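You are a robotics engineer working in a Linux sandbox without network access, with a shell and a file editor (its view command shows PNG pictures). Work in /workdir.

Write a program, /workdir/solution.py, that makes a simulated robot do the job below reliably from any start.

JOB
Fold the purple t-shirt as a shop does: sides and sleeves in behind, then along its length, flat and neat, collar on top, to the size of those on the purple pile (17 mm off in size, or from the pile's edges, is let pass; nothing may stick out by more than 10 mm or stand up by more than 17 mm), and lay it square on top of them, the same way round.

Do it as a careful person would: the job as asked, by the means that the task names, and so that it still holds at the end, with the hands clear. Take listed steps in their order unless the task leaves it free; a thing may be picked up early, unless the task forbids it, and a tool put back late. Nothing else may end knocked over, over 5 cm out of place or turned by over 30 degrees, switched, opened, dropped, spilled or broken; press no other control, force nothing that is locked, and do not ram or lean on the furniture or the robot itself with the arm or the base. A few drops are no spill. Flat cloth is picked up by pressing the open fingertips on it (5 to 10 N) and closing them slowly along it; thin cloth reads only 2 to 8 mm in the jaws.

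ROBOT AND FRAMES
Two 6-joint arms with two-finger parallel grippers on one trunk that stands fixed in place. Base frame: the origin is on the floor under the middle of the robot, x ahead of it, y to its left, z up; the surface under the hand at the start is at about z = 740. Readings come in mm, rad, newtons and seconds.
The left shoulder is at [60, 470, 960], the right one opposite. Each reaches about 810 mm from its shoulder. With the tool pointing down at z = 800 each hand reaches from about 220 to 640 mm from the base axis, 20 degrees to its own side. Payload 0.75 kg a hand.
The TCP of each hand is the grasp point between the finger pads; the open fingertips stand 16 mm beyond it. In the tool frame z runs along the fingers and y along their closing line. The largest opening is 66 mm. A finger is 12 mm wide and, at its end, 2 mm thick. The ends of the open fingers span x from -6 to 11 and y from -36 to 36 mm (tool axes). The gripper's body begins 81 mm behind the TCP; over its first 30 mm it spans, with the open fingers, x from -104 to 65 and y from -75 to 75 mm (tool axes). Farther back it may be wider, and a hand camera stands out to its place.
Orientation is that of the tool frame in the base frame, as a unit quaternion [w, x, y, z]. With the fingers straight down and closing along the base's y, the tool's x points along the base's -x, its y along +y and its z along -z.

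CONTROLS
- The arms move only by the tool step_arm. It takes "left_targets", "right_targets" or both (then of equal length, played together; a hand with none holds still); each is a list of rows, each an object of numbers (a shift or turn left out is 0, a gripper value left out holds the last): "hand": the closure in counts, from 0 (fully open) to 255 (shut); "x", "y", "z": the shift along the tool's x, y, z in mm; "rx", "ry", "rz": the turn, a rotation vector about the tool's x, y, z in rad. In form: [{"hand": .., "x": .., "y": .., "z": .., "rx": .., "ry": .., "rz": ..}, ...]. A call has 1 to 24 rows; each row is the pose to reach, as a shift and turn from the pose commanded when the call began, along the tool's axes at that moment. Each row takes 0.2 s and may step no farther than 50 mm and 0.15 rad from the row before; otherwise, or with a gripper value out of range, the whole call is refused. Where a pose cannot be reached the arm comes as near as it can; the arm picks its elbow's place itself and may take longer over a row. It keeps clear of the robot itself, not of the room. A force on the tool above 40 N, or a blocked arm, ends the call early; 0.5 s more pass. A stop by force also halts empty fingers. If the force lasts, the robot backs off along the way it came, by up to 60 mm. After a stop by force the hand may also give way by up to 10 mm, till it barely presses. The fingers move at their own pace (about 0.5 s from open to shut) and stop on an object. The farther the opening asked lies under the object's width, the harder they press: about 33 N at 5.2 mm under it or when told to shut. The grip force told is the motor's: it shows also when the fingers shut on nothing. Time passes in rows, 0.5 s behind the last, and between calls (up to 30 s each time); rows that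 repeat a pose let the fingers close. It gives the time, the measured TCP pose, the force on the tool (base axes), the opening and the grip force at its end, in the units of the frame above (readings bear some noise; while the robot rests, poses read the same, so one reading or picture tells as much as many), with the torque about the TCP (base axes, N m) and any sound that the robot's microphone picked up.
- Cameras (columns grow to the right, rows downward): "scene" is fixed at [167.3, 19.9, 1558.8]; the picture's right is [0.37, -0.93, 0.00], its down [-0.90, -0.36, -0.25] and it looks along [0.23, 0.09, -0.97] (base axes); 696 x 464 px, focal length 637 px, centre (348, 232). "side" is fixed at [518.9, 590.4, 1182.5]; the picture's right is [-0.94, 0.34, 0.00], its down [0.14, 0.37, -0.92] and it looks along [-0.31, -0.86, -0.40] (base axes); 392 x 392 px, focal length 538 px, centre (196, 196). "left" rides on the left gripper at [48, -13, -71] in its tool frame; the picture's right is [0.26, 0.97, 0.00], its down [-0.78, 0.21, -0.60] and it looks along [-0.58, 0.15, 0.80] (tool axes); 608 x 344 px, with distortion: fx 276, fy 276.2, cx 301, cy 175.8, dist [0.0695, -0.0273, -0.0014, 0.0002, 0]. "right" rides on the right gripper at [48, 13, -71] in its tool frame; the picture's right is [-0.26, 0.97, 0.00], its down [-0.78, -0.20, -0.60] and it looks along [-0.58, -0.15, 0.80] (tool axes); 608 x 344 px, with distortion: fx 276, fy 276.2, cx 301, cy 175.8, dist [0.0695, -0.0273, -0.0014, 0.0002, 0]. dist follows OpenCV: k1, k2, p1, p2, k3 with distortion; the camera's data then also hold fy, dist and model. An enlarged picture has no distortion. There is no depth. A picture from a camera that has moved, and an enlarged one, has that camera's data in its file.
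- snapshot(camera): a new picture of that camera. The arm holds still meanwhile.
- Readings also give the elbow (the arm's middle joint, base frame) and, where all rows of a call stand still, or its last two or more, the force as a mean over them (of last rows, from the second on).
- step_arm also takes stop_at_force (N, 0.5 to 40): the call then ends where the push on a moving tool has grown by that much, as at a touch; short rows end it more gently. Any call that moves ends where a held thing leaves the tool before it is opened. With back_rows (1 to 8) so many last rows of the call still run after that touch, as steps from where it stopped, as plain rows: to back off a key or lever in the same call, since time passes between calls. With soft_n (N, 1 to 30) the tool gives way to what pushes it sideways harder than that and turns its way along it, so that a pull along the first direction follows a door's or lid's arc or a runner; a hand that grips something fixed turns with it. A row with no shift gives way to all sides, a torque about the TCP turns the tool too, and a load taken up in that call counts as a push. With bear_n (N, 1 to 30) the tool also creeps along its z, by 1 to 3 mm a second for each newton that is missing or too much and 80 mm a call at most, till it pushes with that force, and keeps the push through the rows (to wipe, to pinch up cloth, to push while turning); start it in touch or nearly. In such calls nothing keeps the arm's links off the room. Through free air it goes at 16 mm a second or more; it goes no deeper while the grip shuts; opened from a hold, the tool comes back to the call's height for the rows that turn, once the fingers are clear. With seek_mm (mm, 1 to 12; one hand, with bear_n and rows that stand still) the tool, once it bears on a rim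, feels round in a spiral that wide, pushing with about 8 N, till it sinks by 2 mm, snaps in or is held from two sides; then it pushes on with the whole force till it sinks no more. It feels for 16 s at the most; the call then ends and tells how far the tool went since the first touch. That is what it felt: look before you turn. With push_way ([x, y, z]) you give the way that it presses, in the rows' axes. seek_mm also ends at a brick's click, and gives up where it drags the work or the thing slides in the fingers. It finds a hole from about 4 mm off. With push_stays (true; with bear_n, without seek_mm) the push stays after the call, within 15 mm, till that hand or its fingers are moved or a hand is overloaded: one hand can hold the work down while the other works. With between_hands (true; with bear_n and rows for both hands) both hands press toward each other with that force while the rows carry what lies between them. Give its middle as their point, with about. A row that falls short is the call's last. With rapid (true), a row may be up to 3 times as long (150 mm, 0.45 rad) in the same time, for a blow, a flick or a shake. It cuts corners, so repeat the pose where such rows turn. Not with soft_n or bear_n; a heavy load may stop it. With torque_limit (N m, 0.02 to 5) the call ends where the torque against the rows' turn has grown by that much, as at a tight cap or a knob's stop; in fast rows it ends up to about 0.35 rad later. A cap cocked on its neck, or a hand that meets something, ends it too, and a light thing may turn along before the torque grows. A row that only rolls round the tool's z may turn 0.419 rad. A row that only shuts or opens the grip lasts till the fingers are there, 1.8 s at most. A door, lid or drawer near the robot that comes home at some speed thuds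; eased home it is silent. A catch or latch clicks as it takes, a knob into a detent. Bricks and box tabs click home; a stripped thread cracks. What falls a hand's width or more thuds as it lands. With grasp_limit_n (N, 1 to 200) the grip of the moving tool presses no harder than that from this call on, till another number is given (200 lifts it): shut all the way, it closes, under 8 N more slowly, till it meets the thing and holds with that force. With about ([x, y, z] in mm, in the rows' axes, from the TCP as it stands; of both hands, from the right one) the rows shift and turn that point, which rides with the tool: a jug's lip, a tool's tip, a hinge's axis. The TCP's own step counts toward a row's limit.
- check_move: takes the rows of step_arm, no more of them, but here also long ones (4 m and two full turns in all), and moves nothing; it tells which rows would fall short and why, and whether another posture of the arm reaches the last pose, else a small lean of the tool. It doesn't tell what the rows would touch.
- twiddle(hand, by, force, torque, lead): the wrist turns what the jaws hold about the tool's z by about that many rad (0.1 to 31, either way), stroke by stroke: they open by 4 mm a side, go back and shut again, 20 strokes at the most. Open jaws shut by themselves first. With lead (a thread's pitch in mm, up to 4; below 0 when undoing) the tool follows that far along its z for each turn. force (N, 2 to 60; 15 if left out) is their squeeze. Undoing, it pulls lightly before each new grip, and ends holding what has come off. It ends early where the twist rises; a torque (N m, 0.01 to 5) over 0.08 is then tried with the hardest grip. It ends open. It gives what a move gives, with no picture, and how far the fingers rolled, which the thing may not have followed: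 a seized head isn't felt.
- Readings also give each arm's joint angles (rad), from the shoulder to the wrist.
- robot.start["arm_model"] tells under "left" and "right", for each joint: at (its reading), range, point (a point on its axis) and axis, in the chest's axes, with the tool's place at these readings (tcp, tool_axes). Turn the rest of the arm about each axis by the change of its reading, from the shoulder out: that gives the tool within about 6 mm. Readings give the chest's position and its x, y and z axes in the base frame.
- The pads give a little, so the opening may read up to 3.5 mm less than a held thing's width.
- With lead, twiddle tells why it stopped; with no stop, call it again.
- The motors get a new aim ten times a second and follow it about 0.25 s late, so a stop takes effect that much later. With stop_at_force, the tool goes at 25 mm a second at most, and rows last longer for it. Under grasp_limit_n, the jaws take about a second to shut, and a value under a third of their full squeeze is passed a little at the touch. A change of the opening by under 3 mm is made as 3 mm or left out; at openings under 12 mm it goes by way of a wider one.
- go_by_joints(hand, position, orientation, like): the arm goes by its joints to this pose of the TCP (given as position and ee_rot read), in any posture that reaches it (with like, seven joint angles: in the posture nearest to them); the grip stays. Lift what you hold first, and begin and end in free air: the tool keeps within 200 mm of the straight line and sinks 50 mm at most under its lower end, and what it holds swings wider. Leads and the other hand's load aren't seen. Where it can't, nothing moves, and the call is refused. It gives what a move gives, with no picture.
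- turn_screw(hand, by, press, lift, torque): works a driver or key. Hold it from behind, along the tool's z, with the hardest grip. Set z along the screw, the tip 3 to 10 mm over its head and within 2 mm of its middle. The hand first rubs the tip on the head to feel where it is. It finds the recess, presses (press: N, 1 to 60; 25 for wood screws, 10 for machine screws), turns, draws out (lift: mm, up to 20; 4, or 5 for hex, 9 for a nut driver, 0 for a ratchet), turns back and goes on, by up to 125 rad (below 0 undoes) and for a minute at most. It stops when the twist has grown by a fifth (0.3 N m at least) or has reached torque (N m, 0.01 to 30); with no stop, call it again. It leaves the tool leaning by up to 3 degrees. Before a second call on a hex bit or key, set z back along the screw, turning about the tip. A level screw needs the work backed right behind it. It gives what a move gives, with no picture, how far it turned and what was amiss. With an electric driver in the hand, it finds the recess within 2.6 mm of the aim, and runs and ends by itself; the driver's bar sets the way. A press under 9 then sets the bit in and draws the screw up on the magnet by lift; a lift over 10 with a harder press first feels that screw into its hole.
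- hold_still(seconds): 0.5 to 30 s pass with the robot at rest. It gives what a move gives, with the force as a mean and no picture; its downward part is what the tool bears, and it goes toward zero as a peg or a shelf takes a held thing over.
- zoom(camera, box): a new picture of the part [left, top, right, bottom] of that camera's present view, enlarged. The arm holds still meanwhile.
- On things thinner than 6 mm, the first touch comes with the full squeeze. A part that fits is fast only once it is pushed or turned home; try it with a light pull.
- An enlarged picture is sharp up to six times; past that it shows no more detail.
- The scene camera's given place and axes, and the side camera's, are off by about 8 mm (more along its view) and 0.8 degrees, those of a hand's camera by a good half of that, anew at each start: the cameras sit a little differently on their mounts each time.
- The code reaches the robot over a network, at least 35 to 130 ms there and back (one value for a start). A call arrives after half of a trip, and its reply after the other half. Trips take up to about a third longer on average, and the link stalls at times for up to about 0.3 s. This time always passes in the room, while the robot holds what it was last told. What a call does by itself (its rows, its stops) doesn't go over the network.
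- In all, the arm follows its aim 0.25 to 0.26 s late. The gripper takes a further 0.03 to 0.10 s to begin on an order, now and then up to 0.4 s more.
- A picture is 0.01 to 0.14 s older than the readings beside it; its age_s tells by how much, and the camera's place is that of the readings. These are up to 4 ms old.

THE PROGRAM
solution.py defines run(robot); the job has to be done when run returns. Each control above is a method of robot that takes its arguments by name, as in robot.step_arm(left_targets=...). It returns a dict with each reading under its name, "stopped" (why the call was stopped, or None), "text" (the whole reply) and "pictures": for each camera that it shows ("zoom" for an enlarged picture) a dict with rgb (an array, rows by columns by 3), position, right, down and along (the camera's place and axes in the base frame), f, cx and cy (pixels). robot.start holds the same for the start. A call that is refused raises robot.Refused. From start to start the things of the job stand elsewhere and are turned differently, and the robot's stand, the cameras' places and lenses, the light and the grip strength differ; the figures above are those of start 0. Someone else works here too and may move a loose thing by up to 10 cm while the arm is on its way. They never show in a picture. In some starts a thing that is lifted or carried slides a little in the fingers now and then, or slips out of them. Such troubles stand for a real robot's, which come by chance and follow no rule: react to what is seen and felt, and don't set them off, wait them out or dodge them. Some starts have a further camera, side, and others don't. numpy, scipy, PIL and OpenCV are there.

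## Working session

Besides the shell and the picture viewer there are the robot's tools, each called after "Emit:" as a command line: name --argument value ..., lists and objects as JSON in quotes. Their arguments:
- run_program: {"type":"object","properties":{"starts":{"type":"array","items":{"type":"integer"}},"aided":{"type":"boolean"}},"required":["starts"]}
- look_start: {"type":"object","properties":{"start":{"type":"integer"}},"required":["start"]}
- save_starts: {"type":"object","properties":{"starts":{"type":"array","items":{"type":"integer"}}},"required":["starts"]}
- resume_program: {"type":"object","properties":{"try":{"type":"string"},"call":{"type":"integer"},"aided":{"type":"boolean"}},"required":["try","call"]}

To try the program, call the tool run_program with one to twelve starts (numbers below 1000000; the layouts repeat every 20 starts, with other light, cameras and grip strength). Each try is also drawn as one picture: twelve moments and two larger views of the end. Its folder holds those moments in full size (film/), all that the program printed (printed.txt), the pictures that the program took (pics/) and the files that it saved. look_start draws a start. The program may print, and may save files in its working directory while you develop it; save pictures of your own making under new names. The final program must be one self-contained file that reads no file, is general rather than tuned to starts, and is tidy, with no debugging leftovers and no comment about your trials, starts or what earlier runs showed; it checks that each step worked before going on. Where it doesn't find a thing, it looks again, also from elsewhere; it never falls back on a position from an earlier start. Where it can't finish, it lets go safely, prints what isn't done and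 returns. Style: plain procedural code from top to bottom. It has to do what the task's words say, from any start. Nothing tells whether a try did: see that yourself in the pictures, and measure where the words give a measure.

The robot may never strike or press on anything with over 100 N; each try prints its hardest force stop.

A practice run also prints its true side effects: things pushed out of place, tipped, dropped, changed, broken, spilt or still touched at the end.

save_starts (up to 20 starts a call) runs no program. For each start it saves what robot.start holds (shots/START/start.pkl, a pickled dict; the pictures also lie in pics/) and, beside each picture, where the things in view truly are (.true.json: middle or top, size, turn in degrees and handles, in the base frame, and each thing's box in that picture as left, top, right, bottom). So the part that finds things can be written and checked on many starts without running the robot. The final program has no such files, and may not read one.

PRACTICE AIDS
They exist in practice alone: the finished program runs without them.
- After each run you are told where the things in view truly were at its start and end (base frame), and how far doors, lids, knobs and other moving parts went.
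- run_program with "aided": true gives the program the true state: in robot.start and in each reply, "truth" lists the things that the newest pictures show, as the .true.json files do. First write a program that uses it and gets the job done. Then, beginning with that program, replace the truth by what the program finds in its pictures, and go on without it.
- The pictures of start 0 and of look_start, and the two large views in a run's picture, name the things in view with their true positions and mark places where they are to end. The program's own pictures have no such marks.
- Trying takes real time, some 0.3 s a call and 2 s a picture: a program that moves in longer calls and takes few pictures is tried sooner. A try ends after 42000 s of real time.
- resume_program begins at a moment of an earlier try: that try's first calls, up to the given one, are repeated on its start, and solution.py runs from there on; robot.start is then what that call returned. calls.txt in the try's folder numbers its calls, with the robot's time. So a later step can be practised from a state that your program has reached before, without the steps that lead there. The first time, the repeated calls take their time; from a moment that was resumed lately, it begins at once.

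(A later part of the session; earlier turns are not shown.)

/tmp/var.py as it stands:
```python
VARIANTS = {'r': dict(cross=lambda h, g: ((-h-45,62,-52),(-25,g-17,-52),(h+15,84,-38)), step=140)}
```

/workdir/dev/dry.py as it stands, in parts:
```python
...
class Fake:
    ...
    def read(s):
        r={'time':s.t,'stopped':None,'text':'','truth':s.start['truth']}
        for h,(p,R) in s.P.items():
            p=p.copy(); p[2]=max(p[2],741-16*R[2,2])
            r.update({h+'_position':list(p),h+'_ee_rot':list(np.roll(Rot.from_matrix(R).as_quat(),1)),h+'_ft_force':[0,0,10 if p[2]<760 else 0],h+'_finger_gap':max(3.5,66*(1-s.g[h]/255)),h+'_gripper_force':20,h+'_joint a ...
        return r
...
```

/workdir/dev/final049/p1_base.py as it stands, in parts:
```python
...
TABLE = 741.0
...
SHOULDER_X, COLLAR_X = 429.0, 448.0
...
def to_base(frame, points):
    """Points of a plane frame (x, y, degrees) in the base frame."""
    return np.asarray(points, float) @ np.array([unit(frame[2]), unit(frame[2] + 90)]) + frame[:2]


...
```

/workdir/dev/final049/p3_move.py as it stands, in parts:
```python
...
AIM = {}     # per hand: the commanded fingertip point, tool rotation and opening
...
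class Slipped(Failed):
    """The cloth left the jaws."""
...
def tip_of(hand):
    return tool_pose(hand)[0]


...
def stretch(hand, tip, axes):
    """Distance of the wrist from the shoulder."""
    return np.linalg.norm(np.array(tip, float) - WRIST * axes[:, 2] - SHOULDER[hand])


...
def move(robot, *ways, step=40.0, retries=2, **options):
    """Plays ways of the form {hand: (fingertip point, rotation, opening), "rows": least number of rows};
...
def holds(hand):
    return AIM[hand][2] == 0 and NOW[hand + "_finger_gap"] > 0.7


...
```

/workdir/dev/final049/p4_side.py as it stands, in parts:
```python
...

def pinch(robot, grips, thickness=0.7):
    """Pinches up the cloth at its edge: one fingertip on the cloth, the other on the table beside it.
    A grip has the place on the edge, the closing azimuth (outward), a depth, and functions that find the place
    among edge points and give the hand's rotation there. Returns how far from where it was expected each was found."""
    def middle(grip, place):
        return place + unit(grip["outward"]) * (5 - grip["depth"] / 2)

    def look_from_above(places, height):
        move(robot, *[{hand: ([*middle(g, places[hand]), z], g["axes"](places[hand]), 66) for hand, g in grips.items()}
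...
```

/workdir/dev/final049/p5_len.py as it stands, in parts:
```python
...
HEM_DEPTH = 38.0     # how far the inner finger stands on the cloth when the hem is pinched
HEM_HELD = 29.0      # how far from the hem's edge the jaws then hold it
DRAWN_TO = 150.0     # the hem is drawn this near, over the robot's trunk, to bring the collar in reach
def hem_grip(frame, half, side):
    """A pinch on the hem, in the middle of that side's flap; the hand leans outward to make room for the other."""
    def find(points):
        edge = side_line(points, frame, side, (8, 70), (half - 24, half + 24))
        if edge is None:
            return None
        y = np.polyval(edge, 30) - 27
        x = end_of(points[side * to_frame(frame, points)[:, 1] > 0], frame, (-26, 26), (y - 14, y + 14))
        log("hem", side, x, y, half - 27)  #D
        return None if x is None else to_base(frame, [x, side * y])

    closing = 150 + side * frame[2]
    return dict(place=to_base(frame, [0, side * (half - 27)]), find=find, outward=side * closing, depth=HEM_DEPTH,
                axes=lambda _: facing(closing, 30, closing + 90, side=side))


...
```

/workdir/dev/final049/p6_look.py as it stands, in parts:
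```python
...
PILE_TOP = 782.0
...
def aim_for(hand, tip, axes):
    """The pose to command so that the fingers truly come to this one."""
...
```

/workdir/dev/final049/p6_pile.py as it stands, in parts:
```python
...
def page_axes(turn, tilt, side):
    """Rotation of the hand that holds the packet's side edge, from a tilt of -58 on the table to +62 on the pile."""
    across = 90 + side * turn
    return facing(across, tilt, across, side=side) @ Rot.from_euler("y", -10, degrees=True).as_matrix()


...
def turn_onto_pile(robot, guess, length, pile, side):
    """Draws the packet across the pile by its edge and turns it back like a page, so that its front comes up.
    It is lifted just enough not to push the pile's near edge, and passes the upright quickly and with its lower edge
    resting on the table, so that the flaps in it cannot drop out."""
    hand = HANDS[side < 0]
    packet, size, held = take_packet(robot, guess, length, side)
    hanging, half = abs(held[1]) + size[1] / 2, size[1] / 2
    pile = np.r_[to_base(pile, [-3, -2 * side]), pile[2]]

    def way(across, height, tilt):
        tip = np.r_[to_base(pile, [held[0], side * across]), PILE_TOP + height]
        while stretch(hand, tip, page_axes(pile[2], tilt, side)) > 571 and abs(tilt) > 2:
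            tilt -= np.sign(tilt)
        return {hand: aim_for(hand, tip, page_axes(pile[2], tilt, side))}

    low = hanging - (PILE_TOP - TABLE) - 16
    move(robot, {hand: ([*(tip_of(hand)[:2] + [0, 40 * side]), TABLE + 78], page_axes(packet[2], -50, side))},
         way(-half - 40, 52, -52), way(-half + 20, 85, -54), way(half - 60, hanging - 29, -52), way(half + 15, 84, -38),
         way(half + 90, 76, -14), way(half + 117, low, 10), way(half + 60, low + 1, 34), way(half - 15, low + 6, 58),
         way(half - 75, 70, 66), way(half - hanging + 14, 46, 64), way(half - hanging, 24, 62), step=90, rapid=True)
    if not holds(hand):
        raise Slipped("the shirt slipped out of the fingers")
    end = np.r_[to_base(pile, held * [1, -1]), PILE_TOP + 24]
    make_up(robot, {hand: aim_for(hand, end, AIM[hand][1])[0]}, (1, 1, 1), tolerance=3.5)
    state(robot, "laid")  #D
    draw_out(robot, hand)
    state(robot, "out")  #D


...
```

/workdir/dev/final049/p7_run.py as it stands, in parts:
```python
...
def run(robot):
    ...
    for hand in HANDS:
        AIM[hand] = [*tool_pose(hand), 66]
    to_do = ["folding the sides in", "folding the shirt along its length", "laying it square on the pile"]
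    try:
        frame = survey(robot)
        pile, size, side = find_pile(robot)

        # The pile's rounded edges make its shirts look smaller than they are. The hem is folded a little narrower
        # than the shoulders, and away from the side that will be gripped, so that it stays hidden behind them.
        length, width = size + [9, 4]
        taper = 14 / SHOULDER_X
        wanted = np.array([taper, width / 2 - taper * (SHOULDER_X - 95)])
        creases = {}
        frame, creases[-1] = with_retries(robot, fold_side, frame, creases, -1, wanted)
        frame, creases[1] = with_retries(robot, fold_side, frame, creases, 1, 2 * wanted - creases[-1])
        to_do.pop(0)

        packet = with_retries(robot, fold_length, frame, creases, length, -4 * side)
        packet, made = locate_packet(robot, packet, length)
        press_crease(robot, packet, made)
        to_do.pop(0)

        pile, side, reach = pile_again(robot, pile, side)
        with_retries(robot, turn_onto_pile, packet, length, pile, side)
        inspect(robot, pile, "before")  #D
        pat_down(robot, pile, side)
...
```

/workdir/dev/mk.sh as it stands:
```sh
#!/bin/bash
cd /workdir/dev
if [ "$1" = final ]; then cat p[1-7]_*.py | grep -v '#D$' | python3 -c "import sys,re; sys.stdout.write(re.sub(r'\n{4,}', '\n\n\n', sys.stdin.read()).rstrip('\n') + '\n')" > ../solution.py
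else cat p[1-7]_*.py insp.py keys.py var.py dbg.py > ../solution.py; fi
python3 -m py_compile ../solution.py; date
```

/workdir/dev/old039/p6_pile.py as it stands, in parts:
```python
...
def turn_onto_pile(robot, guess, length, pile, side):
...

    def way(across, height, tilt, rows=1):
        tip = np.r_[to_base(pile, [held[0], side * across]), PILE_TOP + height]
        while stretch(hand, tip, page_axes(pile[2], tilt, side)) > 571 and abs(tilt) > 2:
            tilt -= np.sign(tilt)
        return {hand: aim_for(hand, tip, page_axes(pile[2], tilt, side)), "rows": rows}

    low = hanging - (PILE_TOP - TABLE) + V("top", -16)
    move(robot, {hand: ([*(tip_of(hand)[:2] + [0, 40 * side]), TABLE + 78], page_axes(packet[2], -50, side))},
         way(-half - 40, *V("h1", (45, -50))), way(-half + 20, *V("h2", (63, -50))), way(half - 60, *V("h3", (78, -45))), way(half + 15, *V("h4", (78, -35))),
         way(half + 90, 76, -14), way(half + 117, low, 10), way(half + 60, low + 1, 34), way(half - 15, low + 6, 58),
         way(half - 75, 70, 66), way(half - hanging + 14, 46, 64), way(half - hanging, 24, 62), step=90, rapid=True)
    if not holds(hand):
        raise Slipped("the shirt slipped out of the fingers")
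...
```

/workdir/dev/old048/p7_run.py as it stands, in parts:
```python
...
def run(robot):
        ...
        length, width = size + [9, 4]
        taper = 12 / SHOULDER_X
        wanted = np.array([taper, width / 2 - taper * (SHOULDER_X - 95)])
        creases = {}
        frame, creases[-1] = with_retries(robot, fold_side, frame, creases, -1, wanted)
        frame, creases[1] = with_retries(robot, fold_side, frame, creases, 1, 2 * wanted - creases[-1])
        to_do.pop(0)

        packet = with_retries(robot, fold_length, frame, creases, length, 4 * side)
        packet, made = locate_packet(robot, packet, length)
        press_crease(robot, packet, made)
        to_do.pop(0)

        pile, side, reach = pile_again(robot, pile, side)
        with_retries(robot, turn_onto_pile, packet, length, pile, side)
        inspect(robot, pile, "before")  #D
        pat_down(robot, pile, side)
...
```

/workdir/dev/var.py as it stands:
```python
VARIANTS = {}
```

View /workdir/pics/m.png

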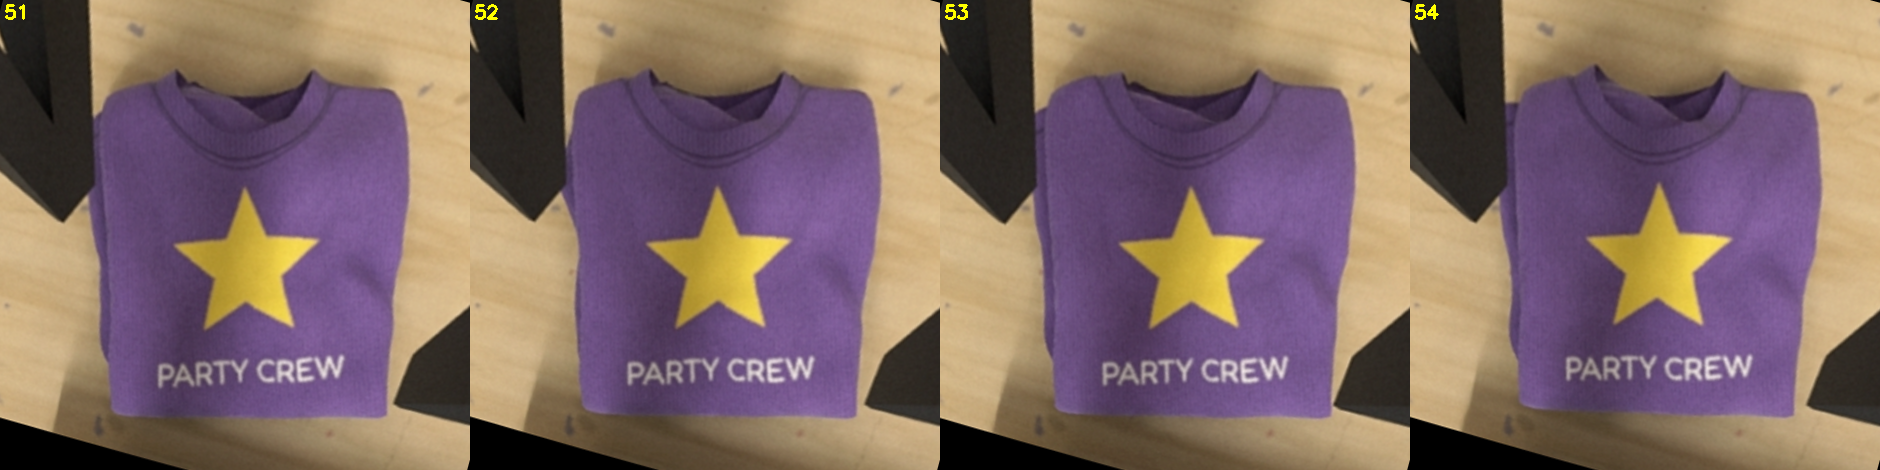

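```bash
cd /workdir/dev && python3 - <<'EOF'
s=open('p6_pile.py').read()
old=s[s.index("    def way(across, height, tilt):"):s.index("    if not holds(hand):\n        raise Slipped(\"the shirt slipped")]
new='''    def way(across, height, tilt, rows=1):
        tip = np.r_[to_base(pile, [held[0], side * across]), PILE_TOP + height]
        while stretch(hand, tip, page_axes(pile[2], tilt, side)) > 571 and abs(tilt) > 2:
            tilt -= np.sign(tilt)
        return {hand: aim_for(hand, tip, page_axes(pile[2], tilt, side)), "rows": rows}

    low = hanging - (PILE_TOP - TABLE) - 16
    move(robot, {hand: ([*(tip_of(hand)[:2] + [0, 40 * side]), TABLE + 78], page_axes(packet[2], -50, side))},
         way(-half - 42, 66, -52, 3), way(-32, hanging - 8, -52), way(half + 15, 84, -38, 2),
         way(half + 90, 76, -14), way(half + 117, low, 10), way(half + 60, low + 1, 34), way(half - 15, low + 6, 58),
         way(half - 75, 70, 66), way(half - hanging + 14, 46, 64), way(half - hanging, 24, 62), step=140, rapid=True)
'''
s=s.replace(old,new); open('p6_pile.py','w').write(s)
s=open('p7_run.py').read()
s=s.replace("taper = 14 / SHOULDER_X","taper = 19 / SHOULDER_X").replace("(SHOULDER_X - 95)","(SHOULDER_X - 70)").replace("length, -4 * side)","length, 4 * side)")
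s=s.replace("than the shoulders, and away from the side that will be gripped, so","than the shoulders, and toward the side that will be gripped, so")
open('p7_run.py','w').write(s)
s=open('p4_side.py').read()
print([l for l in s.split('\n') if 'thickness' in l])
EOF
cat p7_run.py | sed -n 10,45p; grep -h "fold_length>pinch" ../runs/048_*/out.txt | awk '{print}' | cut -c1-190 | sed -n 1,40p
```

```text
['def pinch(robot, grips, thickness=0.7):', '        move(robot, {**{hand: ([*(AIM[hand][0][:2] + spot - tip_of(hand)[:2]), TABLE + thickness - 11 * soft[hand]],)', '                 if NOW[hand + "_finger_gap"] < (0.7 if attempt else thickness)}']
    to_do = ["folding the sides in", "folding the shirt along its length", "laying it square on the pile"]
    try:
        frame = survey(robot)
        pile, size, side = find_pile(robot)

        # The pile's rounded edges make its shirts look smaller than they are. The hem is folded a little narrower
        # than the shoulders, and toward the side that will be gripped, so that it stays hidden behind them.
        length, width = size + [9, 4]
        taper = 19 / SHOULDER_X
        wanted = np.array([taper, width / 2 - taper * (SHOULDER_X - 70)])
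        creases = {}
        frame, creases[-1] = with_retries(robot, fold_side, frame, creases, -1, wanted)
        frame, creases[1] = with_retries(robot, fold_side, frame, creases, 1, 2 * wanted - creases[-1])
        to_do.pop(0)

        packet = with_retries(robot, fold_length, frame, creases, length, 4 * side)
        packet, made = locate_packet(robot, packet, length)
        press_crease(robot, packet, made)
        to_do.pop(0)

        pile, side, reach = pile_again(robot, pile, side)
        with_retries(robot, turn_onto_pile, packet, length, pile, side)
        inspect(robot, pile, "before")  #D
        pat_down(robot, pile, side)
        inspect(robot, pile, "after")  #D
        check_pile(robot, pile, side, reach)
        print("The shirt lies folded on the pile.")
    except (Failed, robot.Refused) as trouble:
        log("FAILED", traceback.format_exc())  #D
        print(f"Not done: {', '.join(to_do)} ({trouble}).")
        try:
            put_down(robot)
        except (Failed, robot.Refused):
            print("The hands could not be taken clear.")
  t=84.8 fold_length>pinch | l [256.5, 83.2, 759.4] e=[-0.9, -0.7, 3.4] F=[-4, 6, 6] g=47.7 | r [249.2, -33.8, 763.2] e=[4.8, 3.2, 7.2] F=[3, 2, 4] g=48.0
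  t=86.0 fold_length>pinch | l [262.1, 76.6, 751.2] e=[3.8, -8.0, 17.6] F=[-6, 10, 25] g=47.3 | r [246.0, -36.2, 741.0] e=[6.3, 4.0, 8.6] F=[2, 1, 9] g=48.0
  t=86.8 fold_length>pinch | l [262.1, 76.7, 751.2] e=[3.8, -7.9, 13.3] F=[-6, 6, 17] g=47.3 | r [246.0, -36.2, 741.0] e=[6.4, 4.1, 10.3] F=[-1, -4, 13] g=48.2
  t=88.5 fold_length>pinch | l [270.0, 71.6, 752.3] e=[2.3, -7.2, 14.4] F=[-7, 9, 19] g=3.3 | r [254.6, -29.1, 741.4] e=[5.3, 5.9, 10.6] F=[-5, -8, 13] g=6.2
  t=87.0 fold_length>pinch | l [248.0, 70.7, 760.4] e=[-0.9, 0.4, 4.4] F=[-6, 6, 6] g=48.0 | r [249.9, -40.0, 762.7] e=[3.9, 1.4, 6.7] F=[2, 0, 5] g=48.0
  t=88.5 fold_length>pinch | l [250.5, 67.9, 751.3] e=[0.7, -2.1, 17.9] F=[2, -1, 0] g=48.0 | r [248.3, -36.7, 746.6] e=[6.3, 6.1, 14.1] F=[-2, -3, 2] g=48.0 STOP stopped in row 3 (left hand
  t=89.9 fold_length>pinch | l [251.9, 67.0, 751.4] e=[2.2, -2.9, 18.1] F=[2, -2, 0] g=48.2 | r [248.4, -36.4, 746.4] e=[6.4, 6.5, 13.9] F=[0, 0, 2] g=48.0 STOP stopped in row 2 (left hand):
  t=90.7 fold_length>pinch | l [253.2, 66.9, 751.5] e=[3.4, -3.1, 18.1] F=[-6, 16, 31] g=49.0 | r [248.4, -36.3, 746.1] e=[6.4, 6.6, 13.6] F=[-6, -9, 18] g=48.0
  t=91.5 fold_length>pinch | l [253.2, 67.0, 751.3] e=[3.4, -3.0, 13.4] F=[-4, 11, 22] g=48.8 | r [248.4, -36.2, 746.1] e=[6.4, 6.7, 13.6] F=[-5, -8, 17] g=48.0
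  t=93.2 fold_length>pinch | l [262.1, 57.5, 752.1] e=[2.8, -7.0, 14.2] F=[-8, 8, 19] g=4.2 | r [258.8, -28.3, 747.5] e=[7.3, 9.1, 15.0] F=[0, 0, 14] g=3.5
  t=87.6 fold_length>pinch | l [255.1, 47.2, 761.6] e=[4.2, -3.2, 5.6] F=[2, -2, 3] g=48.0 | r [258.2, -39.5, 760.9] e=[5.8, 4.1, 4.9] F=[2, 2, 4] g=48.0
  t=88.8 fold_length>pinch | l [252.6, 49.5, 744.1] e=[5.8, -4.1, 11.4] F=[1, -1, 9] g=47.7 | r [252.7, -42.8, 740.1] e=[6.1, 4.8, 7.6] F=[4, 2, 6] g=48.0
  t=89.6 fold_length>pinch | l [252.6, 49.5, 743.9] e=[5.8, -4.1, 11.2] F=[2, -1, 10] g=48.0 | r [252.7, -42.6, 739.2] e=[6.1, 5.0, 9.3] F=[-2, -6, 13] g=48.0
  t=91.3 fold_length>pinch | l [260.4, 43.7, 744.4] e=[3.8, -4.9, 11.7] F=[-4, 7, 12] g=3.8 | r [260.2, -34.8, 740.1] e=[4.4, 6.8, 10.2] F=[-6, -8, 12] g=4.8
  t=88.4 fold_length>pinch | l [259.8, 66.8, 760.9] e=[6.2, -1.4, 4.9] F=[2, -1, 4] g=47.7 | r [257.0, -32.9, 761.7] e=[2.0, 1.5, 5.7] F=[0, -3, 4] g=47.7
  t=89.5 fold_length>pinch | l [256.6, 64.8, 745.0] e=[9.3, -4.8, 11.7] F=[2, 1, 12] g=47.4 | r [257.4, -31.5, 743.0] e=[4.4, 4.5, 10.9] F=[0, -4, 10] g=47.4
  t=91.3 fold_length>pinch | l [265.3, 58.9, 744.9] e=[8.3, -5.5, 11.7] F=[-4, 4, 14] g=4.0 | r [264.6, -25.9, 742.0] e=[2.1, 4.4, 9.9] F=[-6, -7, 11] g=4.0
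  t=87.1 fold_length>pinch | l [251.3, 51.8, 761.1] e=[3.5, -2.2, 5.1] F=[1, -2, 5] g=47.9 | r [255.6, -41.7, 762.7] e=[3.8, 2.7, 6.7] F=[2, 2, 4] g=47.9
  t=88.3 fold_length>pinch | l [250.5, 49.0, 745.3] e=[6.1, -7.3, 12.4] F=[-1, 4, 15] g=47.8 | r [253.8, -42.7, 742.5] e=[5.7, 4.5, 10.0] F=[1, 2, 9] g=47.9
  t=90.0 fold_length>pinch | l [258.7, 43.6, 745.3] e=[4.5, -7.7, 12.4] F=[-5, 6, 15] g=4.4 | r [258.3, -36.2, 742.6] e=[1.0, 5.0, 10.1] F=[-6, -7, 12] g=3.7
  t=92.1 fold_length>pinch | l [254.4, 72.1, 759.2] e=[0.7, 1.7, 3.2] F=[-4, 5, 5] g=48.0 | r [254.5, -32.7, 761.9] e=[4.5, 2.0, 5.9] F=[3, 2, 5] g=48.0
  t=93.4 fold_length>pinch | l [257.3, 64.9, 744.6] e=[4.4, -3.8, 11.3] F=[-5, 8, 15] g=47.7 | r [252.0, -32.9, 742.0] e=[6.5, 3.9, 9.8] F=[1, -2, 9] g=48.0
  t=95.3 fold_length>pinch | l [265.6, 57.7, 744.6] e=[3.1, -5.4, 11.3] F=[-3, 4, 12] g=4.2 | r [260.0, -27.2, 742.0] e=[5.0, 4.1, 9.8] F=[-5, -7, 10] g=3.6
  t=90.0 fold_length>pinch | l [251.9, 65.3, 763.0] e=[3.1, -2.1, 7.0] F=[3, -1, 5] g=48.1 | r [252.8, -35.9, 760.5] e=[2.8, 0.6, 4.5] F=[-1, -2, 4] g=48.1
  t=91.2 fold_length>pinch | l [251.3, 64.9, 744.1] e=[5.5, -4.6, 10.8] F=[1, 1, 12] g=47.9 | r [252.9, -34.9, 741.3] e=[5.7, 2.2, 9.0] F=[-2, -7, 11] g=47.9
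  t=93.0 fold_length>pinch | l [258.4, 58.8, 744.4] e=[2.9, -5.4, 11.1] F=[-5, 8, 13] g=4.7 | r [258.1, -28.2, 740.6] e=[1.5, 3.2, 8.3] F=[-8, -10, 10] g=4.1
  t=91.5 fold_length>pinch | l [256.9, 65.0, 761.3] e=[0.4, -4.3, 5.3] F=[1, -1, 5] g=48.0 | r [254.8, -41.9, 760.8] e=[4.4, 0.5, 4.8] F=[1, 0, 5] g=47.8
  t=92.9 fold_length>pinch | l [260.3, 62.6, 750.1] e=[4.3, -11.0, 16.9] F=[-1, 2, 19] g=47.4 | r [253.7, -38.5, 743.7] e=[7.7, 4.3, 11.3] F=[1, -2, 11] g=47.7
  t=93.7 fold_length>pinch | l [260.0, 62.9, 750.2] e=[4.0, -10.6, 13.7] F=[-3, 3, 14] g=47.7 | r [253.7, -38.4, 743.6] e=[7.7, 4.4, 11.2] F=[1, -2, 12] g=47.7
  t=95.5 fold_length>pinch | l [266.3, 60.6, 750.7] e=[0.6, -7.7, 14.2] F=[-8, 10, 17] g=4.5 | r [260.5, -31.8, 744.2] e=[5.2, 5.2, 11.8] F=[-2, -3, 12] g=3.8
  t=91.5 fold_length>pinch | l [251.1, 58.3, 762.3] e=[2.6, -2.2, 6.3] F=[2, 0, 5] g=47.7 | r [254.8, -35.9, 762.5] e=[3.9, 2.2, 6.5] F=[3, 2, 4] g=48.0
  t=92.7 fold_length>pinch | l [250.2, 58.1, 742.0] e=[4.2, -4.6, 8.9] F=[0, 0, 10] g=47.4 | r [252.1, -35.7, 741.5] e=[5.1, 4.6, 9.2] F=[2, 1, 6] g=48.0
  t=94.5 fold_length>pinch | l [257.5, 52.6, 741.8] e=[2.0, -4.7, 8.8] F=[-6, 8, 11] g=5.4 | r [255.9, -29.6, 741.7] e=[-0.6, 5.1, 9.4] F=[-8, -8, 10] g=4.5
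  t=88.7 fold_length>pinch | l [251.0, 57.3, 761.4] e=[4.8, -1.7, 5.4] F=[1, -2, 4] g=47.6 | r [254.4, -41.5, 762.0] e=[1.5, 2.0, 6.0] F=[0, -2, 5] g=48.0
  t=89.9 fold_length>pinch | l [248.8, 57.0, 741.9] e=[7.5, -3.8, 8.8] F=[2, 0, 9] g=47.6 | r [256.0, -39.2, 748.9] e=[4.5, 6.4, 16.4] F=[-3, -8, 20] g=48.0
  t=90.7 fold_length>pinch | l [248.9, 56.8, 741.7] e=[7.6, -4.0, 9.6] F=[2, -1, 10] g=47.6 | r [256.0, -39.2, 748.9] e=[4.5, 6.4, 14.2] F=[-2, -5, 18] g=48.0
  t=92.5 fold_length>pinch | l [253.7, 50.7, 741.3] e=[2.6, -5.0, 9.2] F=[-6, 5, 12] g=3.9 | r [261.6, -32.1, 750.1] e=[0.9, 7.6, 15.4] F=[-8, -11, 17] g=5.1
  t=86.8 fold_length>pinch | l [256.1, 58.8, 762.5] e=[2.1, -3.9, 6.5] F=[1, 0, 5] g=48.1 | r [259.5, -37.3, 761.6] e=[3.1, 3.0, 5.6] F=[1, 1, 4] g=47.8
  t=88.0 fold_length>pinch | l [254.7, 60.4, 743.1] e=[2.9, -6.2, 10.0] F=[1, 0, 8] g=47.8 | r [256.5, -38.9, 739.6] e=[3.2, 4.4, 7.3] F=[1, 1, 4] g=47.8
  t=88.8 fold_length>pinch | l [254.7, 60.4, 743.0] e=[2.9, -6.1, 9.9] F=[0, 0, 9] g=47.8 | r [256.6, -37.9, 738.1] e=[3.3, 5.5, 8.9] F=[0, -2, 9] g=47.8
```

```bash
cd /workdir/dev && python3 - <<'EOF'
s=open('p4_side.py').read()
old='''        move(robot, {**{hand: ([*(AIM[hand][0][:2] + spot - tip_of(hand)[:2]), TABLE + thickness - 11 * soft[hand]],)
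                        for hand, spot in spots.items()}, "rows": 3})
'''
new='''        top = TABLE + 2 * thickness
        move(robot, {**{hand: ([*(AIM[hand][0][:2] + spot - tip_of(hand)[:2]), top - 11 * soft[hand]],)
                        for hand, spot in spots.items()}, "rows": 3})
'''
assert old in s; open('p4_side.py','w').write(s.replace(old,new))
s=open('p5_len.py').read()
s=s.replace("HEM_HELD = 29.0 ","HEM_INSET = 25.0     # how far from the side's crease it is pinched\nHEM_HELD = 29.0 ").replace("np.polyval(edge, 30) - 27","np.polyval(edge, 30) - HEM_INSET").replace("side * (half - 27)]), find=find, outward=side * closing, depth=HEM_DEPTH,\n                axes=","side * (half - HEM_INSET)]), find=find, outward=side * closing,\n                depth=HEM_DEPTH, axes=")
open('p5_len.py','w').write(s)
EOF
sed -n 1,28p p5_len.py; ./mk.sh; CL=3 timeout 900 python3 dry2.py 9 3 17 14 2>&1 | tail -20 | cut -c1-200
```

```text
# ---------------------------------------------------------------- folding it along its length

STRIP = 439.0        # from the hem to the collar's tips, once the sides are folded in
HEM_DEPTH = 38.0     # how far the inner finger stands on the cloth when the hem is pinched
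HEM_INSET = 25.0     # how far from the side's crease it is pinched
HEM_HELD = 29.0      # how far from the hem's edge the jaws then hold it
DRAWN_TO = 150.0     # the hem is drawn this near, over the robot's trunk, to bring the collar in reach


def hem_grip(frame, half, side):
    """A pinch on the hem, in the middle of that side's flap; the hand leans outward to make room for the other."""
    def find(points):
        edge = side_line(points, frame, side, (8, 70), (half - 24, half + 24))
        if edge is None:
            return None
        y = np.polyval(edge, 30) - HEM_INSET
        x = end_of(points[side * to_frame(frame, points)[:, 1] > 0], frame, (-26, 26), (y - 14, y + 14))
        log("hem", side, x, y, half - 27)  #D
        return None if x is None else to_base(frame, [x, side * y])

    closing = 150 + side * frame[2]
    return dict(place=to_base(frame, [0, side * (half - HEM_INSET)]), find=find, outward=side * closing,
                depth=HEM_DEPTH, axes=lambda _: facing(closing, 30, closing + 90, side=side))


def hem_axes(turn, side, forward):
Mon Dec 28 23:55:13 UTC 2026
Not done: laying it square on the pile (the shirt does not lie neatly on the pile).
 time 188 calls 102
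start 3
  call 37 run>with_retries>fold_side left to [604. -30. 764.] err 0 jmargin 0.03 wrist 582 q6 0.39 clear 36
  call 38 run>with_retries>fold_side>let_go left to [593. -32. 844.] err 0 jmargin 0.04 wrist 583 q6 0.41 clear 42
  call 39 run>with_retries>fold_side>withdraw left to [280. 310. 950.] err 0 jmargin 0.35 wrist 543 q6 0.22 clear 116
Not done: laying it square on the pile (the shirt does not lie neatly on the pile).
 time 188 calls 102
start 17
  call 37 run>with_retries>fold_side left to [604. -30. 764.] err 0 jmargin 0.03 wrist 582 q6 0.39 clear 36
  call 38 run>with_retries>fold_side>let_go left to [593. -32. 844.] err 0 jmargin 0.04 wrist 583 q6 0.41 clear 42
  call 39 run>with_retries>fold_side>withdraw left to [280. 310. 950.] err 0 jmargin 0.35 wrist 543 q6 0.22 clear 116
Not done: laying it square on the pile (the shirt does not lie neatly on the pile).
 time 188 calls 102
start 14
  call 37 run>with_retries>fold_side left to [604. -30. 764.] err 0 jmargin 0.03 wrist 582 q6 0.39 clear 36
  call 38 run>with_retries>fold_side>let_go left to [593. -32. 844.] err 0 jmargin 0.04 wrist 583 q6 0.41 clear 42
  call 39 run>with_retries>fold_side>withdraw left to [280. 310. 950.] err 0 jmargin 0.35 wrist 543 q6 0.22 clear 116
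Not done: laying it square on the pile (the shirt does not lie neatly on the pile).
 time 189 calls 102
```

```bash
cd /workdir/dev; ./mk.sh
```

```text
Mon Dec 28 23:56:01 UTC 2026
```

Emit:
run_program --starts '[402,403,406,409,412,413,414,415,416,417,418,419]' --aided true

```text
start 402: the program ran to its end; ended at 217 s after 166 calls; force stops 0; side effects: none; picture: runs/055_start402/film.png
truly, at the start (base frame, mm): purple t-shirt middle [431.0, 20.0, 742.0], its own corners (two of the hem, then the upper outer ends) [[200.0, -147.0, 742.0], [200.0, 186.0, 742.0], [546.0, 272.0, 743.0], [546.0, -232.0, 743.0]], the middle of its top edge [634.0, 20.0, 742.0], 100% lying open; folded purple t-shirt middle [455.0, 488.0, 771.0], turned -69.0 degrees
truly, at the end (base frame, mm): purple t-shirt middle [453.0, 452.0, 792.0], its own corners (two of the hem, then the upper outer ends) [[523.0, 528.0, 786.0], [520.0, 455.0, 790.0], [486.0, 523.0, 791.0], [514.0, 411.0, 799.0]], the middle of its top edge [567.0, 491.0, 783.0], 28% lying open; folded purple t-shirt middle [456.0, 488.0, 771.0], turned -69.0 degrees; confetti tube middle [570.0, -474.0, 845.0], turned -95.0 degrees; confetti tube middle [575.0, -557.0, 845.0], turned -88.0 degrees
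Not done: laying it square on the pile (the shirt stands out from the pile by about 29 mm).

start 403: the program ran to its end; ended at 210 s after 166 calls; force stops 0; side effects: none; picture: runs/055_start403/film.png
truly, at the start (base frame, mm): purple t-shirt middle [431.0, 20.0, 742.0], its own corners (two of the hem, then the upper outer ends) [[200.0, -147.0, 742.0], [200.0, 186.0, 742.0], [546.0, 272.0, 743.0], [546.0, -232.0, 743.0]], the middle of its top edge [634.0, 20.0, 742.0], 100% lying open; folded purple t-shirt middle [357.0, 418.0, 771.0], turned -108.0 degrees; folded purple t-shirt middle [363.0, 409.0, 750.0], turned -111.0 degrees; bubble tub middle [568.0, -467.0, 1172.0], turned -89.0 degrees
truly, at the end (base frame, mm): purple t-shirt middle [341.0, 423.0, 792.0], its own corners (two of the hem, then the upper outer ends) [[443.0, 432.0, 789.0], [394.0, 377.0, 791.0], [407.0, 445.0, 791.0], [356.0, 357.0, 798.0]], the middle of its top edge [453.0, 385.0, 783.0], 29% lying open; folded purple t-shirt middle [357.0, 418.0, 771.0], turned -108.0 degrees; folded purple t-shirt middle [363.0, 409.0, 750.0], turned -111.0 degrees; confetti tube middle [570.0, -474.0, 845.0], turned -95.0 degrees; bubble tub middle [568.0, -467.0, 1172.0], turned -89.0 degrees; confetti tube middle [575.0, -557.0, 845.0], turned -88.0 degrees
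The shirt lies folded on the pile.

start 406: the program ran to its end; ended at 208 s after 159 calls; force stops 0; side effects: none; picture: runs/055_start406/film.png
truly, at the start (base frame, mm): purple t-shirt middle [431.0, 20.0, 742.0], its own corners (two of the hem, then the upper outer ends) [[200.0, -147.0, 742.0], [200.0, 186.0, 742.0], [546.0, 272.0, 743.0], [546.0, -232.0, 743.0]], the middle of its top edge [634.0, 20.0, 742.0], 100% lying open; folded purple t-shirt middle [321.0, 401.0, 771.0], turned -94.0 degrees; folded purple t-shirt middle [331.0, 388.0, 750.0], turned -97.0 degrees
truly, at the end (base frame, mm): purple t-shirt middle [309.0, 395.0, 793.0], its own corners (two of the hem, then the upper outer ends) [[414.0, 454.0, 787.0], [383.0, 363.0, 793.0], [359.0, 439.0, 790.0], [352.0, 341.0, 801.0]], the middle of its top edge [423.0, 393.0, 783.0], 28% lying open; folded purple t-shirt middle [321.0, 401.0, 771.0], turned -94.0 degrees; folded purple t-shirt middle [331.0, 388.0, 750.0], turned -97.0 degrees; confetti tube middle [570.0, -474.0, 845.0], turned -95.0 degrees; confetti tube middle [575.0, -557.0, 845.0], turned -88.0 degrees
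The shirt lies folded on the pile.

start 409: the program ran to its end; ended at 218 s after 160 calls; force stops 0; side effects: none; picture: runs/055_start409/film.png
truly, at the start (base frame, mm): purple t-shirt middle [431.0, 20.0, 742.0], its own corners (two of the hem, then the upper outer ends) [[200.0, -147.0, 742.0], [200.0, 186.0, 742.0], [546.0, 272.0, 743.0], [546.0, -232.0, 743.0]], the middle of its top edge [634.0, 20.0, 742.0], 100% lying open; folded purple t-shirt middle [361.0, 522.0, 771.0], turned -75.0 degrees; folded purple t-shirt middle [374.0, 524.0, 750.0], turned -77.0 degrees
truly, at the end (base frame, mm): purple t-shirt middle [353.0, 516.0, 792.0], its own corners (two of the hem, then the upper outer ends) [[435.0, 588.0, 787.0], [427.0, 514.0, 790.0], [392.0, 577.0, 793.0], [403.0, 482.0, 794.0]], the middle of its top edge [465.0, 548.0, 783.0], 29% lying open; folded purple t-shirt middle [361.0, 522.0, 771.0], turned -75.0 degrees; folded purple t-shirt middle [374.0, 524.0, 750.0], turned -77.0 degrees; confetti tube middle [570.0, -474.0, 845.0], turned -95.0 degrees; bubble tub middle [568.0, -467.0, 1172.0], turned -89.0 degrees; confetti tube middle [575.0, -557.0, 845.0], turned -88.0 degrees
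The shirt lies folded on the pile.

start 412: the program ran to its end; ended at 207 s after 158 calls; force stops 0; side effects: none; picture: runs/055_start412/film.png
truly, at the start (base frame, mm): purple t-shirt middle [431.0, 20.0, 742.0], its own corners (two of the hem, then the upper outer ends) [[200.0, -147.0, 742.0], [200.0, 186.0, 742.0], [546.0, 272.0, 743.0], [546.0, -232.0, 743.0]], the middle of its top edge [634.0, 20.0, 742.0], 100% lying open; bubble tub middle [568.0, -467.0, 1172.0], turned -89.0 degrees; confetti tube middle [570.0, -474.0, 845.0], turned -95.0 degrees
truly, at the end (base frame, mm): purple t-shirt middle [351.0, 436.0, 793.0], its own corners (two of the hem, then the upper outer ends) [[463.0, 478.0, 787.0], [388.0, 377.0, 797.0], [420.0, 469.0, 790.0], [374.0, 367.0, 800.0]], the middle of its top edge [465.0, 415.0, 783.0], 29% lying open; folded purple t-shirt middle [360.0, 439.0, 771.0], turned -107.0 degrees; folded purple t-shirt middle [367.0, 430.0, 750.0], turned -110.0 degrees; confetti tube middle [570.0, -474.0, 845.0], turned -95.0 degrees; bubble tub middle [568.0, -467.0, 1172.0], turned -89.0 degrees; confetti tube middle [575.0, -557.0, 845.0], turned -88.0 degrees
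The shirt lies folded on the pile.

start 413: the program ran to its end; ended at 198 s after 156 calls; force stops 0; side effects: none; picture: runs/055_start413/film.png
truly, at the start (base frame, mm): purple t-shirt middle [431.0, 20.0, 742.0], its own corners (two of the hem, then the upper outer ends) [[200.0, -147.0, 742.0], [200.0, 186.0, 742.0], [546.0, 272.0, 743.0], [546.0, -232.0, 743.0]], the middle of its top edge [634.0, 20.0, 742.0], 100% lying open; folded purple t-shirt middle [389.0, 455.0, 771.0], turned -98.0 degrees; folded purple t-shirt middle [398.0, 440.0, 750.0], turned -101.0 degrees
truly, at the end (base frame, mm): purple t-shirt middle [387.0, 454.0, 792.0], its own corners (two of the hem, then the upper outer ends) [[486.0, 486.0, 787.0], [456.0, 412.0, 790.0], [452.0, 496.0, 791.0], [419.0, 400.0, 796.0]], the middle of its top edge [507.0, 446.0, 782.0], 30% lying open; folded purple t-shirt middle [389.0, 453.0, 771.0], turned -99.0 degrees; folded purple t-shirt middle [398.0, 440.0, 750.0], turned -101.0 degrees; confetti tube middle [570.0, -474.0, 845.0], turned -95.0 degrees; confetti tube middle [575.0, -557.0, 845.0], turned -88.0 degrees
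The shirt lies folded on the pile.

start 414: the program ran to its end; ended at 214 s after 158 calls; force stops 0; side effects: none; picture: runs/055_start414/film.png
truly, at the start (base frame, mm): purple t-shirt middle [431.0, 20.0, 742.0], its own corners (two of the hem, then the upper outer ends) [[200.0, -147.0, 742.0], [200.0, 186.0, 742.0], [546.0, 272.0, 743.0], [546.0, -232.0, 743.0]], the middle of its top edge [634.0, 20.0, 742.0], 100% lying open; confetti tube middle [570.0, -474.0, 845.0], turned -95.0 degrees
truly, at the end (base frame, mm): purple t-shirt middle [457.0, 503.0, 793.0], its own corners (two of the hem, then the upper outer ends) [[518.0, 555.0, 787.0], [536.0, 502.0, 786.0], [501.0, 570.0, 798.0], [514.0, 466.0, 801.0]], the middle of its top edge [562.0, 554.0, 783.0], 28% lying open; folded purple t-shirt middle [461.0, 506.0, 771.0], turned -72.0 degrees; folded purple t-shirt middle [474.0, 506.0, 750.0], turned -75.0 degrees; confetti tube middle [570.0, -474.0, 845.0], turned -95.0 degrees; confetti tube middle [575.0, -557.0, 845.0], turned -88.0 degrees
The shirt lies folded on the pile.

start 415: the program ran to its end; ended at 204 s after 160 calls; force stops 0; side effects: none; picture: runs/055_start415/film.png
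truly, at the start (base frame, mm): purple t-shirt middle [431.0, 20.0, 742.0], its own corners (two of the hem, then the upper outer ends) [[200.0, -147.0, 742.0], [200.0, 186.0, 742.0], [546.0, 272.0, 743.0], [546.0, -232.0, 743.0]], the middle of its top edge [634.0, 20.0, 742.0], 100% lying open; confetti tube middle [570.0, -474.0, 845.0], turned -95.0 degrees
truly, at the end (base frame, mm): purple t-shirt middle [395.0, 488.0, 793.0], its own corners (two of the hem, then the upper outer ends) [[474.0, 545.0, 787.0], [470.0, 471.0, 786.0], [436.0, 545.0, 793.0], [456.0, 488.0, 793.0]], the middle of its top edge [505.0, 508.0, 770.0], 28% lying open; folded purple t-shirt middle [385.0, 489.0, 771.0], turned -80.0 degrees; folded purple t-shirt middle [398.0, 490.0, 750.0], turned -83.0 degrees; confetti tube middle [570.0, -474.0, 845.0], turned -95.0 degrees
The shirt lies folded on the pile.

start 416: the program ran to its end; ended at 211 s after 157 calls; force stops 0; side effects: none; picture: runs/055_start416/film.png
truly, at the start (base frame, mm): purple t-shirt middle [431.0, 20.0, 742.0], its own corners (two of the hem, then the upper outer ends) [[200.0, -147.0, 742.0], [200.0, 186.0, 742.0], [546.0, 272.0, 743.0], [546.0, -232.0, 743.0]], the middle of its top edge [634.0, 20.0, 742.0], 100% lying open; folded purple t-shirt middle [376.0, 406.0, 771.0], turned -72.0 degrees; folded purple t-shirt middle [389.0, 406.0, 750.0], turned -75.0 degrees
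truly, at the end (base frame, mm): purple t-shirt middle [370.0, 399.0, 793.0], its own corners (two of the hem, then the upper outer ends) [[450.0, 490.0, 787.0], [447.0, 418.0, 791.0], [393.0, 470.0, 796.0], [426.0, 356.0, 798.0]], the middle of its top edge [473.0, 439.0, 783.0], 27% lying open; folded purple t-shirt middle [377.0, 405.0, 771.0], turned -72.0 degrees; folded purple t-shirt middle [389.0, 406.0, 750.0], turned -75.0 degrees; confetti tube middle [570.0, -474.0, 845.0], turned -95.0 degrees; confetti tube middle [575.0, -557.0, 845.0], turned -88.0 degrees
The shirt lies folded on the pile.

start 417: the program ran to its end; ended at 218 s after 164 calls; force stops 0; side effects: none; picture: runs/055_start417/film.png
truly, at the start (base frame, mm): purple t-shirt middle [431.0, 20.0, 742.0], its own corners (two of the hem, then the upper outer ends) [[200.0, -147.0, 742.0], [200.0, 186.0, 742.0], [546.0, 272.0, 743.0], [546.0, -232.0, 743.0]], the middle of its top edge [634.0, 20.0, 742.0], 100% lying open; folded purple t-shirt middle [306.0, 505.0, 771.0], turned -95.0 degrees; folded purple t-shirt middle [316.0, 492.0, 750.0], turned -97.0 degrees
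truly, at the end (base frame, mm): purple t-shirt middle [283.0, 422.0, 777.0], its own corners (two of the hem, then the upper outer ends) [[402.0, 455.0, 787.0], [370.0, 385.0, 768.0], [340.0, 462.0, 792.0], [304.0, 385.0, 759.0]], the middle of its top edge [389.0, 391.0, 771.0], 26% lying open; folded purple t-shirt middle [305.0, 506.0, 771.0], turned -94.0 degrees; folded purple t-shirt middle [315.0, 492.0, 750.0], turned -97.0 degrees; confetti tube middle [570.0, -474.0, 845.0], turned -95.0 degrees; confetti tube middle [575.0, -557.0, 845.0], turned -88.0 degrees
Not done: laying it square on the pile (the shirt does not lie neatly on the pile).

start 418: the program ran to its end; ended at 206 s after 160 calls; force stops 0; side effects: none; picture: runs/055_start418/film.png
truly, at the start (base frame, mm): purple t-shirt middle [431.0, 20.0, 742.0], its own corners (two of the hem, then the upper outer ends) [[200.0, -147.0, 742.0], [200.0, 186.0, 742.0], [546.0, 272.0, 743.0], [546.0, -232.0, 743.0]], the middle of its top edge [634.0, 20.0, 742.0], 100% lying open; folded purple t-shirt middle [463.0, 511.0, 771.0], turned -79.0 degrees; folded purple t-shirt middle [476.0, 512.0, 750.0], turned -81.0 degrees
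truly, at the end (base frame, mm): purple t-shirt middle [452.0, 504.0, 792.0], its own corners (two of the hem, then the upper outer ends) [[530.0, 554.0, 787.0], [533.0, 496.0, 783.0], [492.0, 553.0, 793.0], [509.0, 470.0, 805.0]], the middle of its top edge [564.0, 541.0, 783.0], 29% lying open; folded purple t-shirt middle [470.0, 495.0, 771.0], turned -74.0 degrees; folded purple t-shirt middle [476.0, 512.0, 750.0], turned -81.0 degrees; confetti tube middle [570.0, -474.0, 845.0], turned -95.0 degrees; confetti tube middle [575.0, -557.0, 845.0], turned -88.0 degrees
The shirt lies folded on the pile.

start 419: the program ran to its end; ended at 208 s after 156 calls; force stops 0; side effects: none; picture: runs/055_start419/film.png
truly, at the start (base frame, mm): purple t-shirt middle [431.0, 20.0, 742.0], its own corners (two of the hem, then the upper outer ends) [[200.0, -147.0, 742.0], [200.0, 186.0, 742.0], [546.0, 272.0, 743.0], [546.0, -232.0, 743.0]], the middle of its top edge [634.0, 20.0, 742.0], 100% lying open; folded purple t-shirt middle [457.0, 440.0, 771.0], turned -75.0 degrees; folded purple t-shirt middle [470.0, 441.0, 750.0], turned -77.0 degrees; confetti tube middle [570.0, -474.0, 845.0], turned -95.0 degrees
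truly, at the end (base frame, mm): purple t-shirt middle [444.0, 435.0, 793.0], its own corners (two of the hem, then the upper outer ends) [[520.0, 497.0, 789.0], [523.0, 430.0, 789.0], [483.0, 506.0, 793.0], [499.0, 395.0, 796.0]], the middle of its top edge [556.0, 470.0, 784.0], 29% lying open; folded purple t-shirt middle [457.0, 439.0, 771.0], turned -75.0 degrees; folded purple t-shirt middle [470.0, 441.0, 750.0], turned -77.0 degrees; confetti tube middle [570.0, -474.0, 845.0], turned -95.0 degrees; confetti tube middle [575.0, -557.0, 845.0], turned -88.0 degrees
The shirt lies folded on the pile.
```

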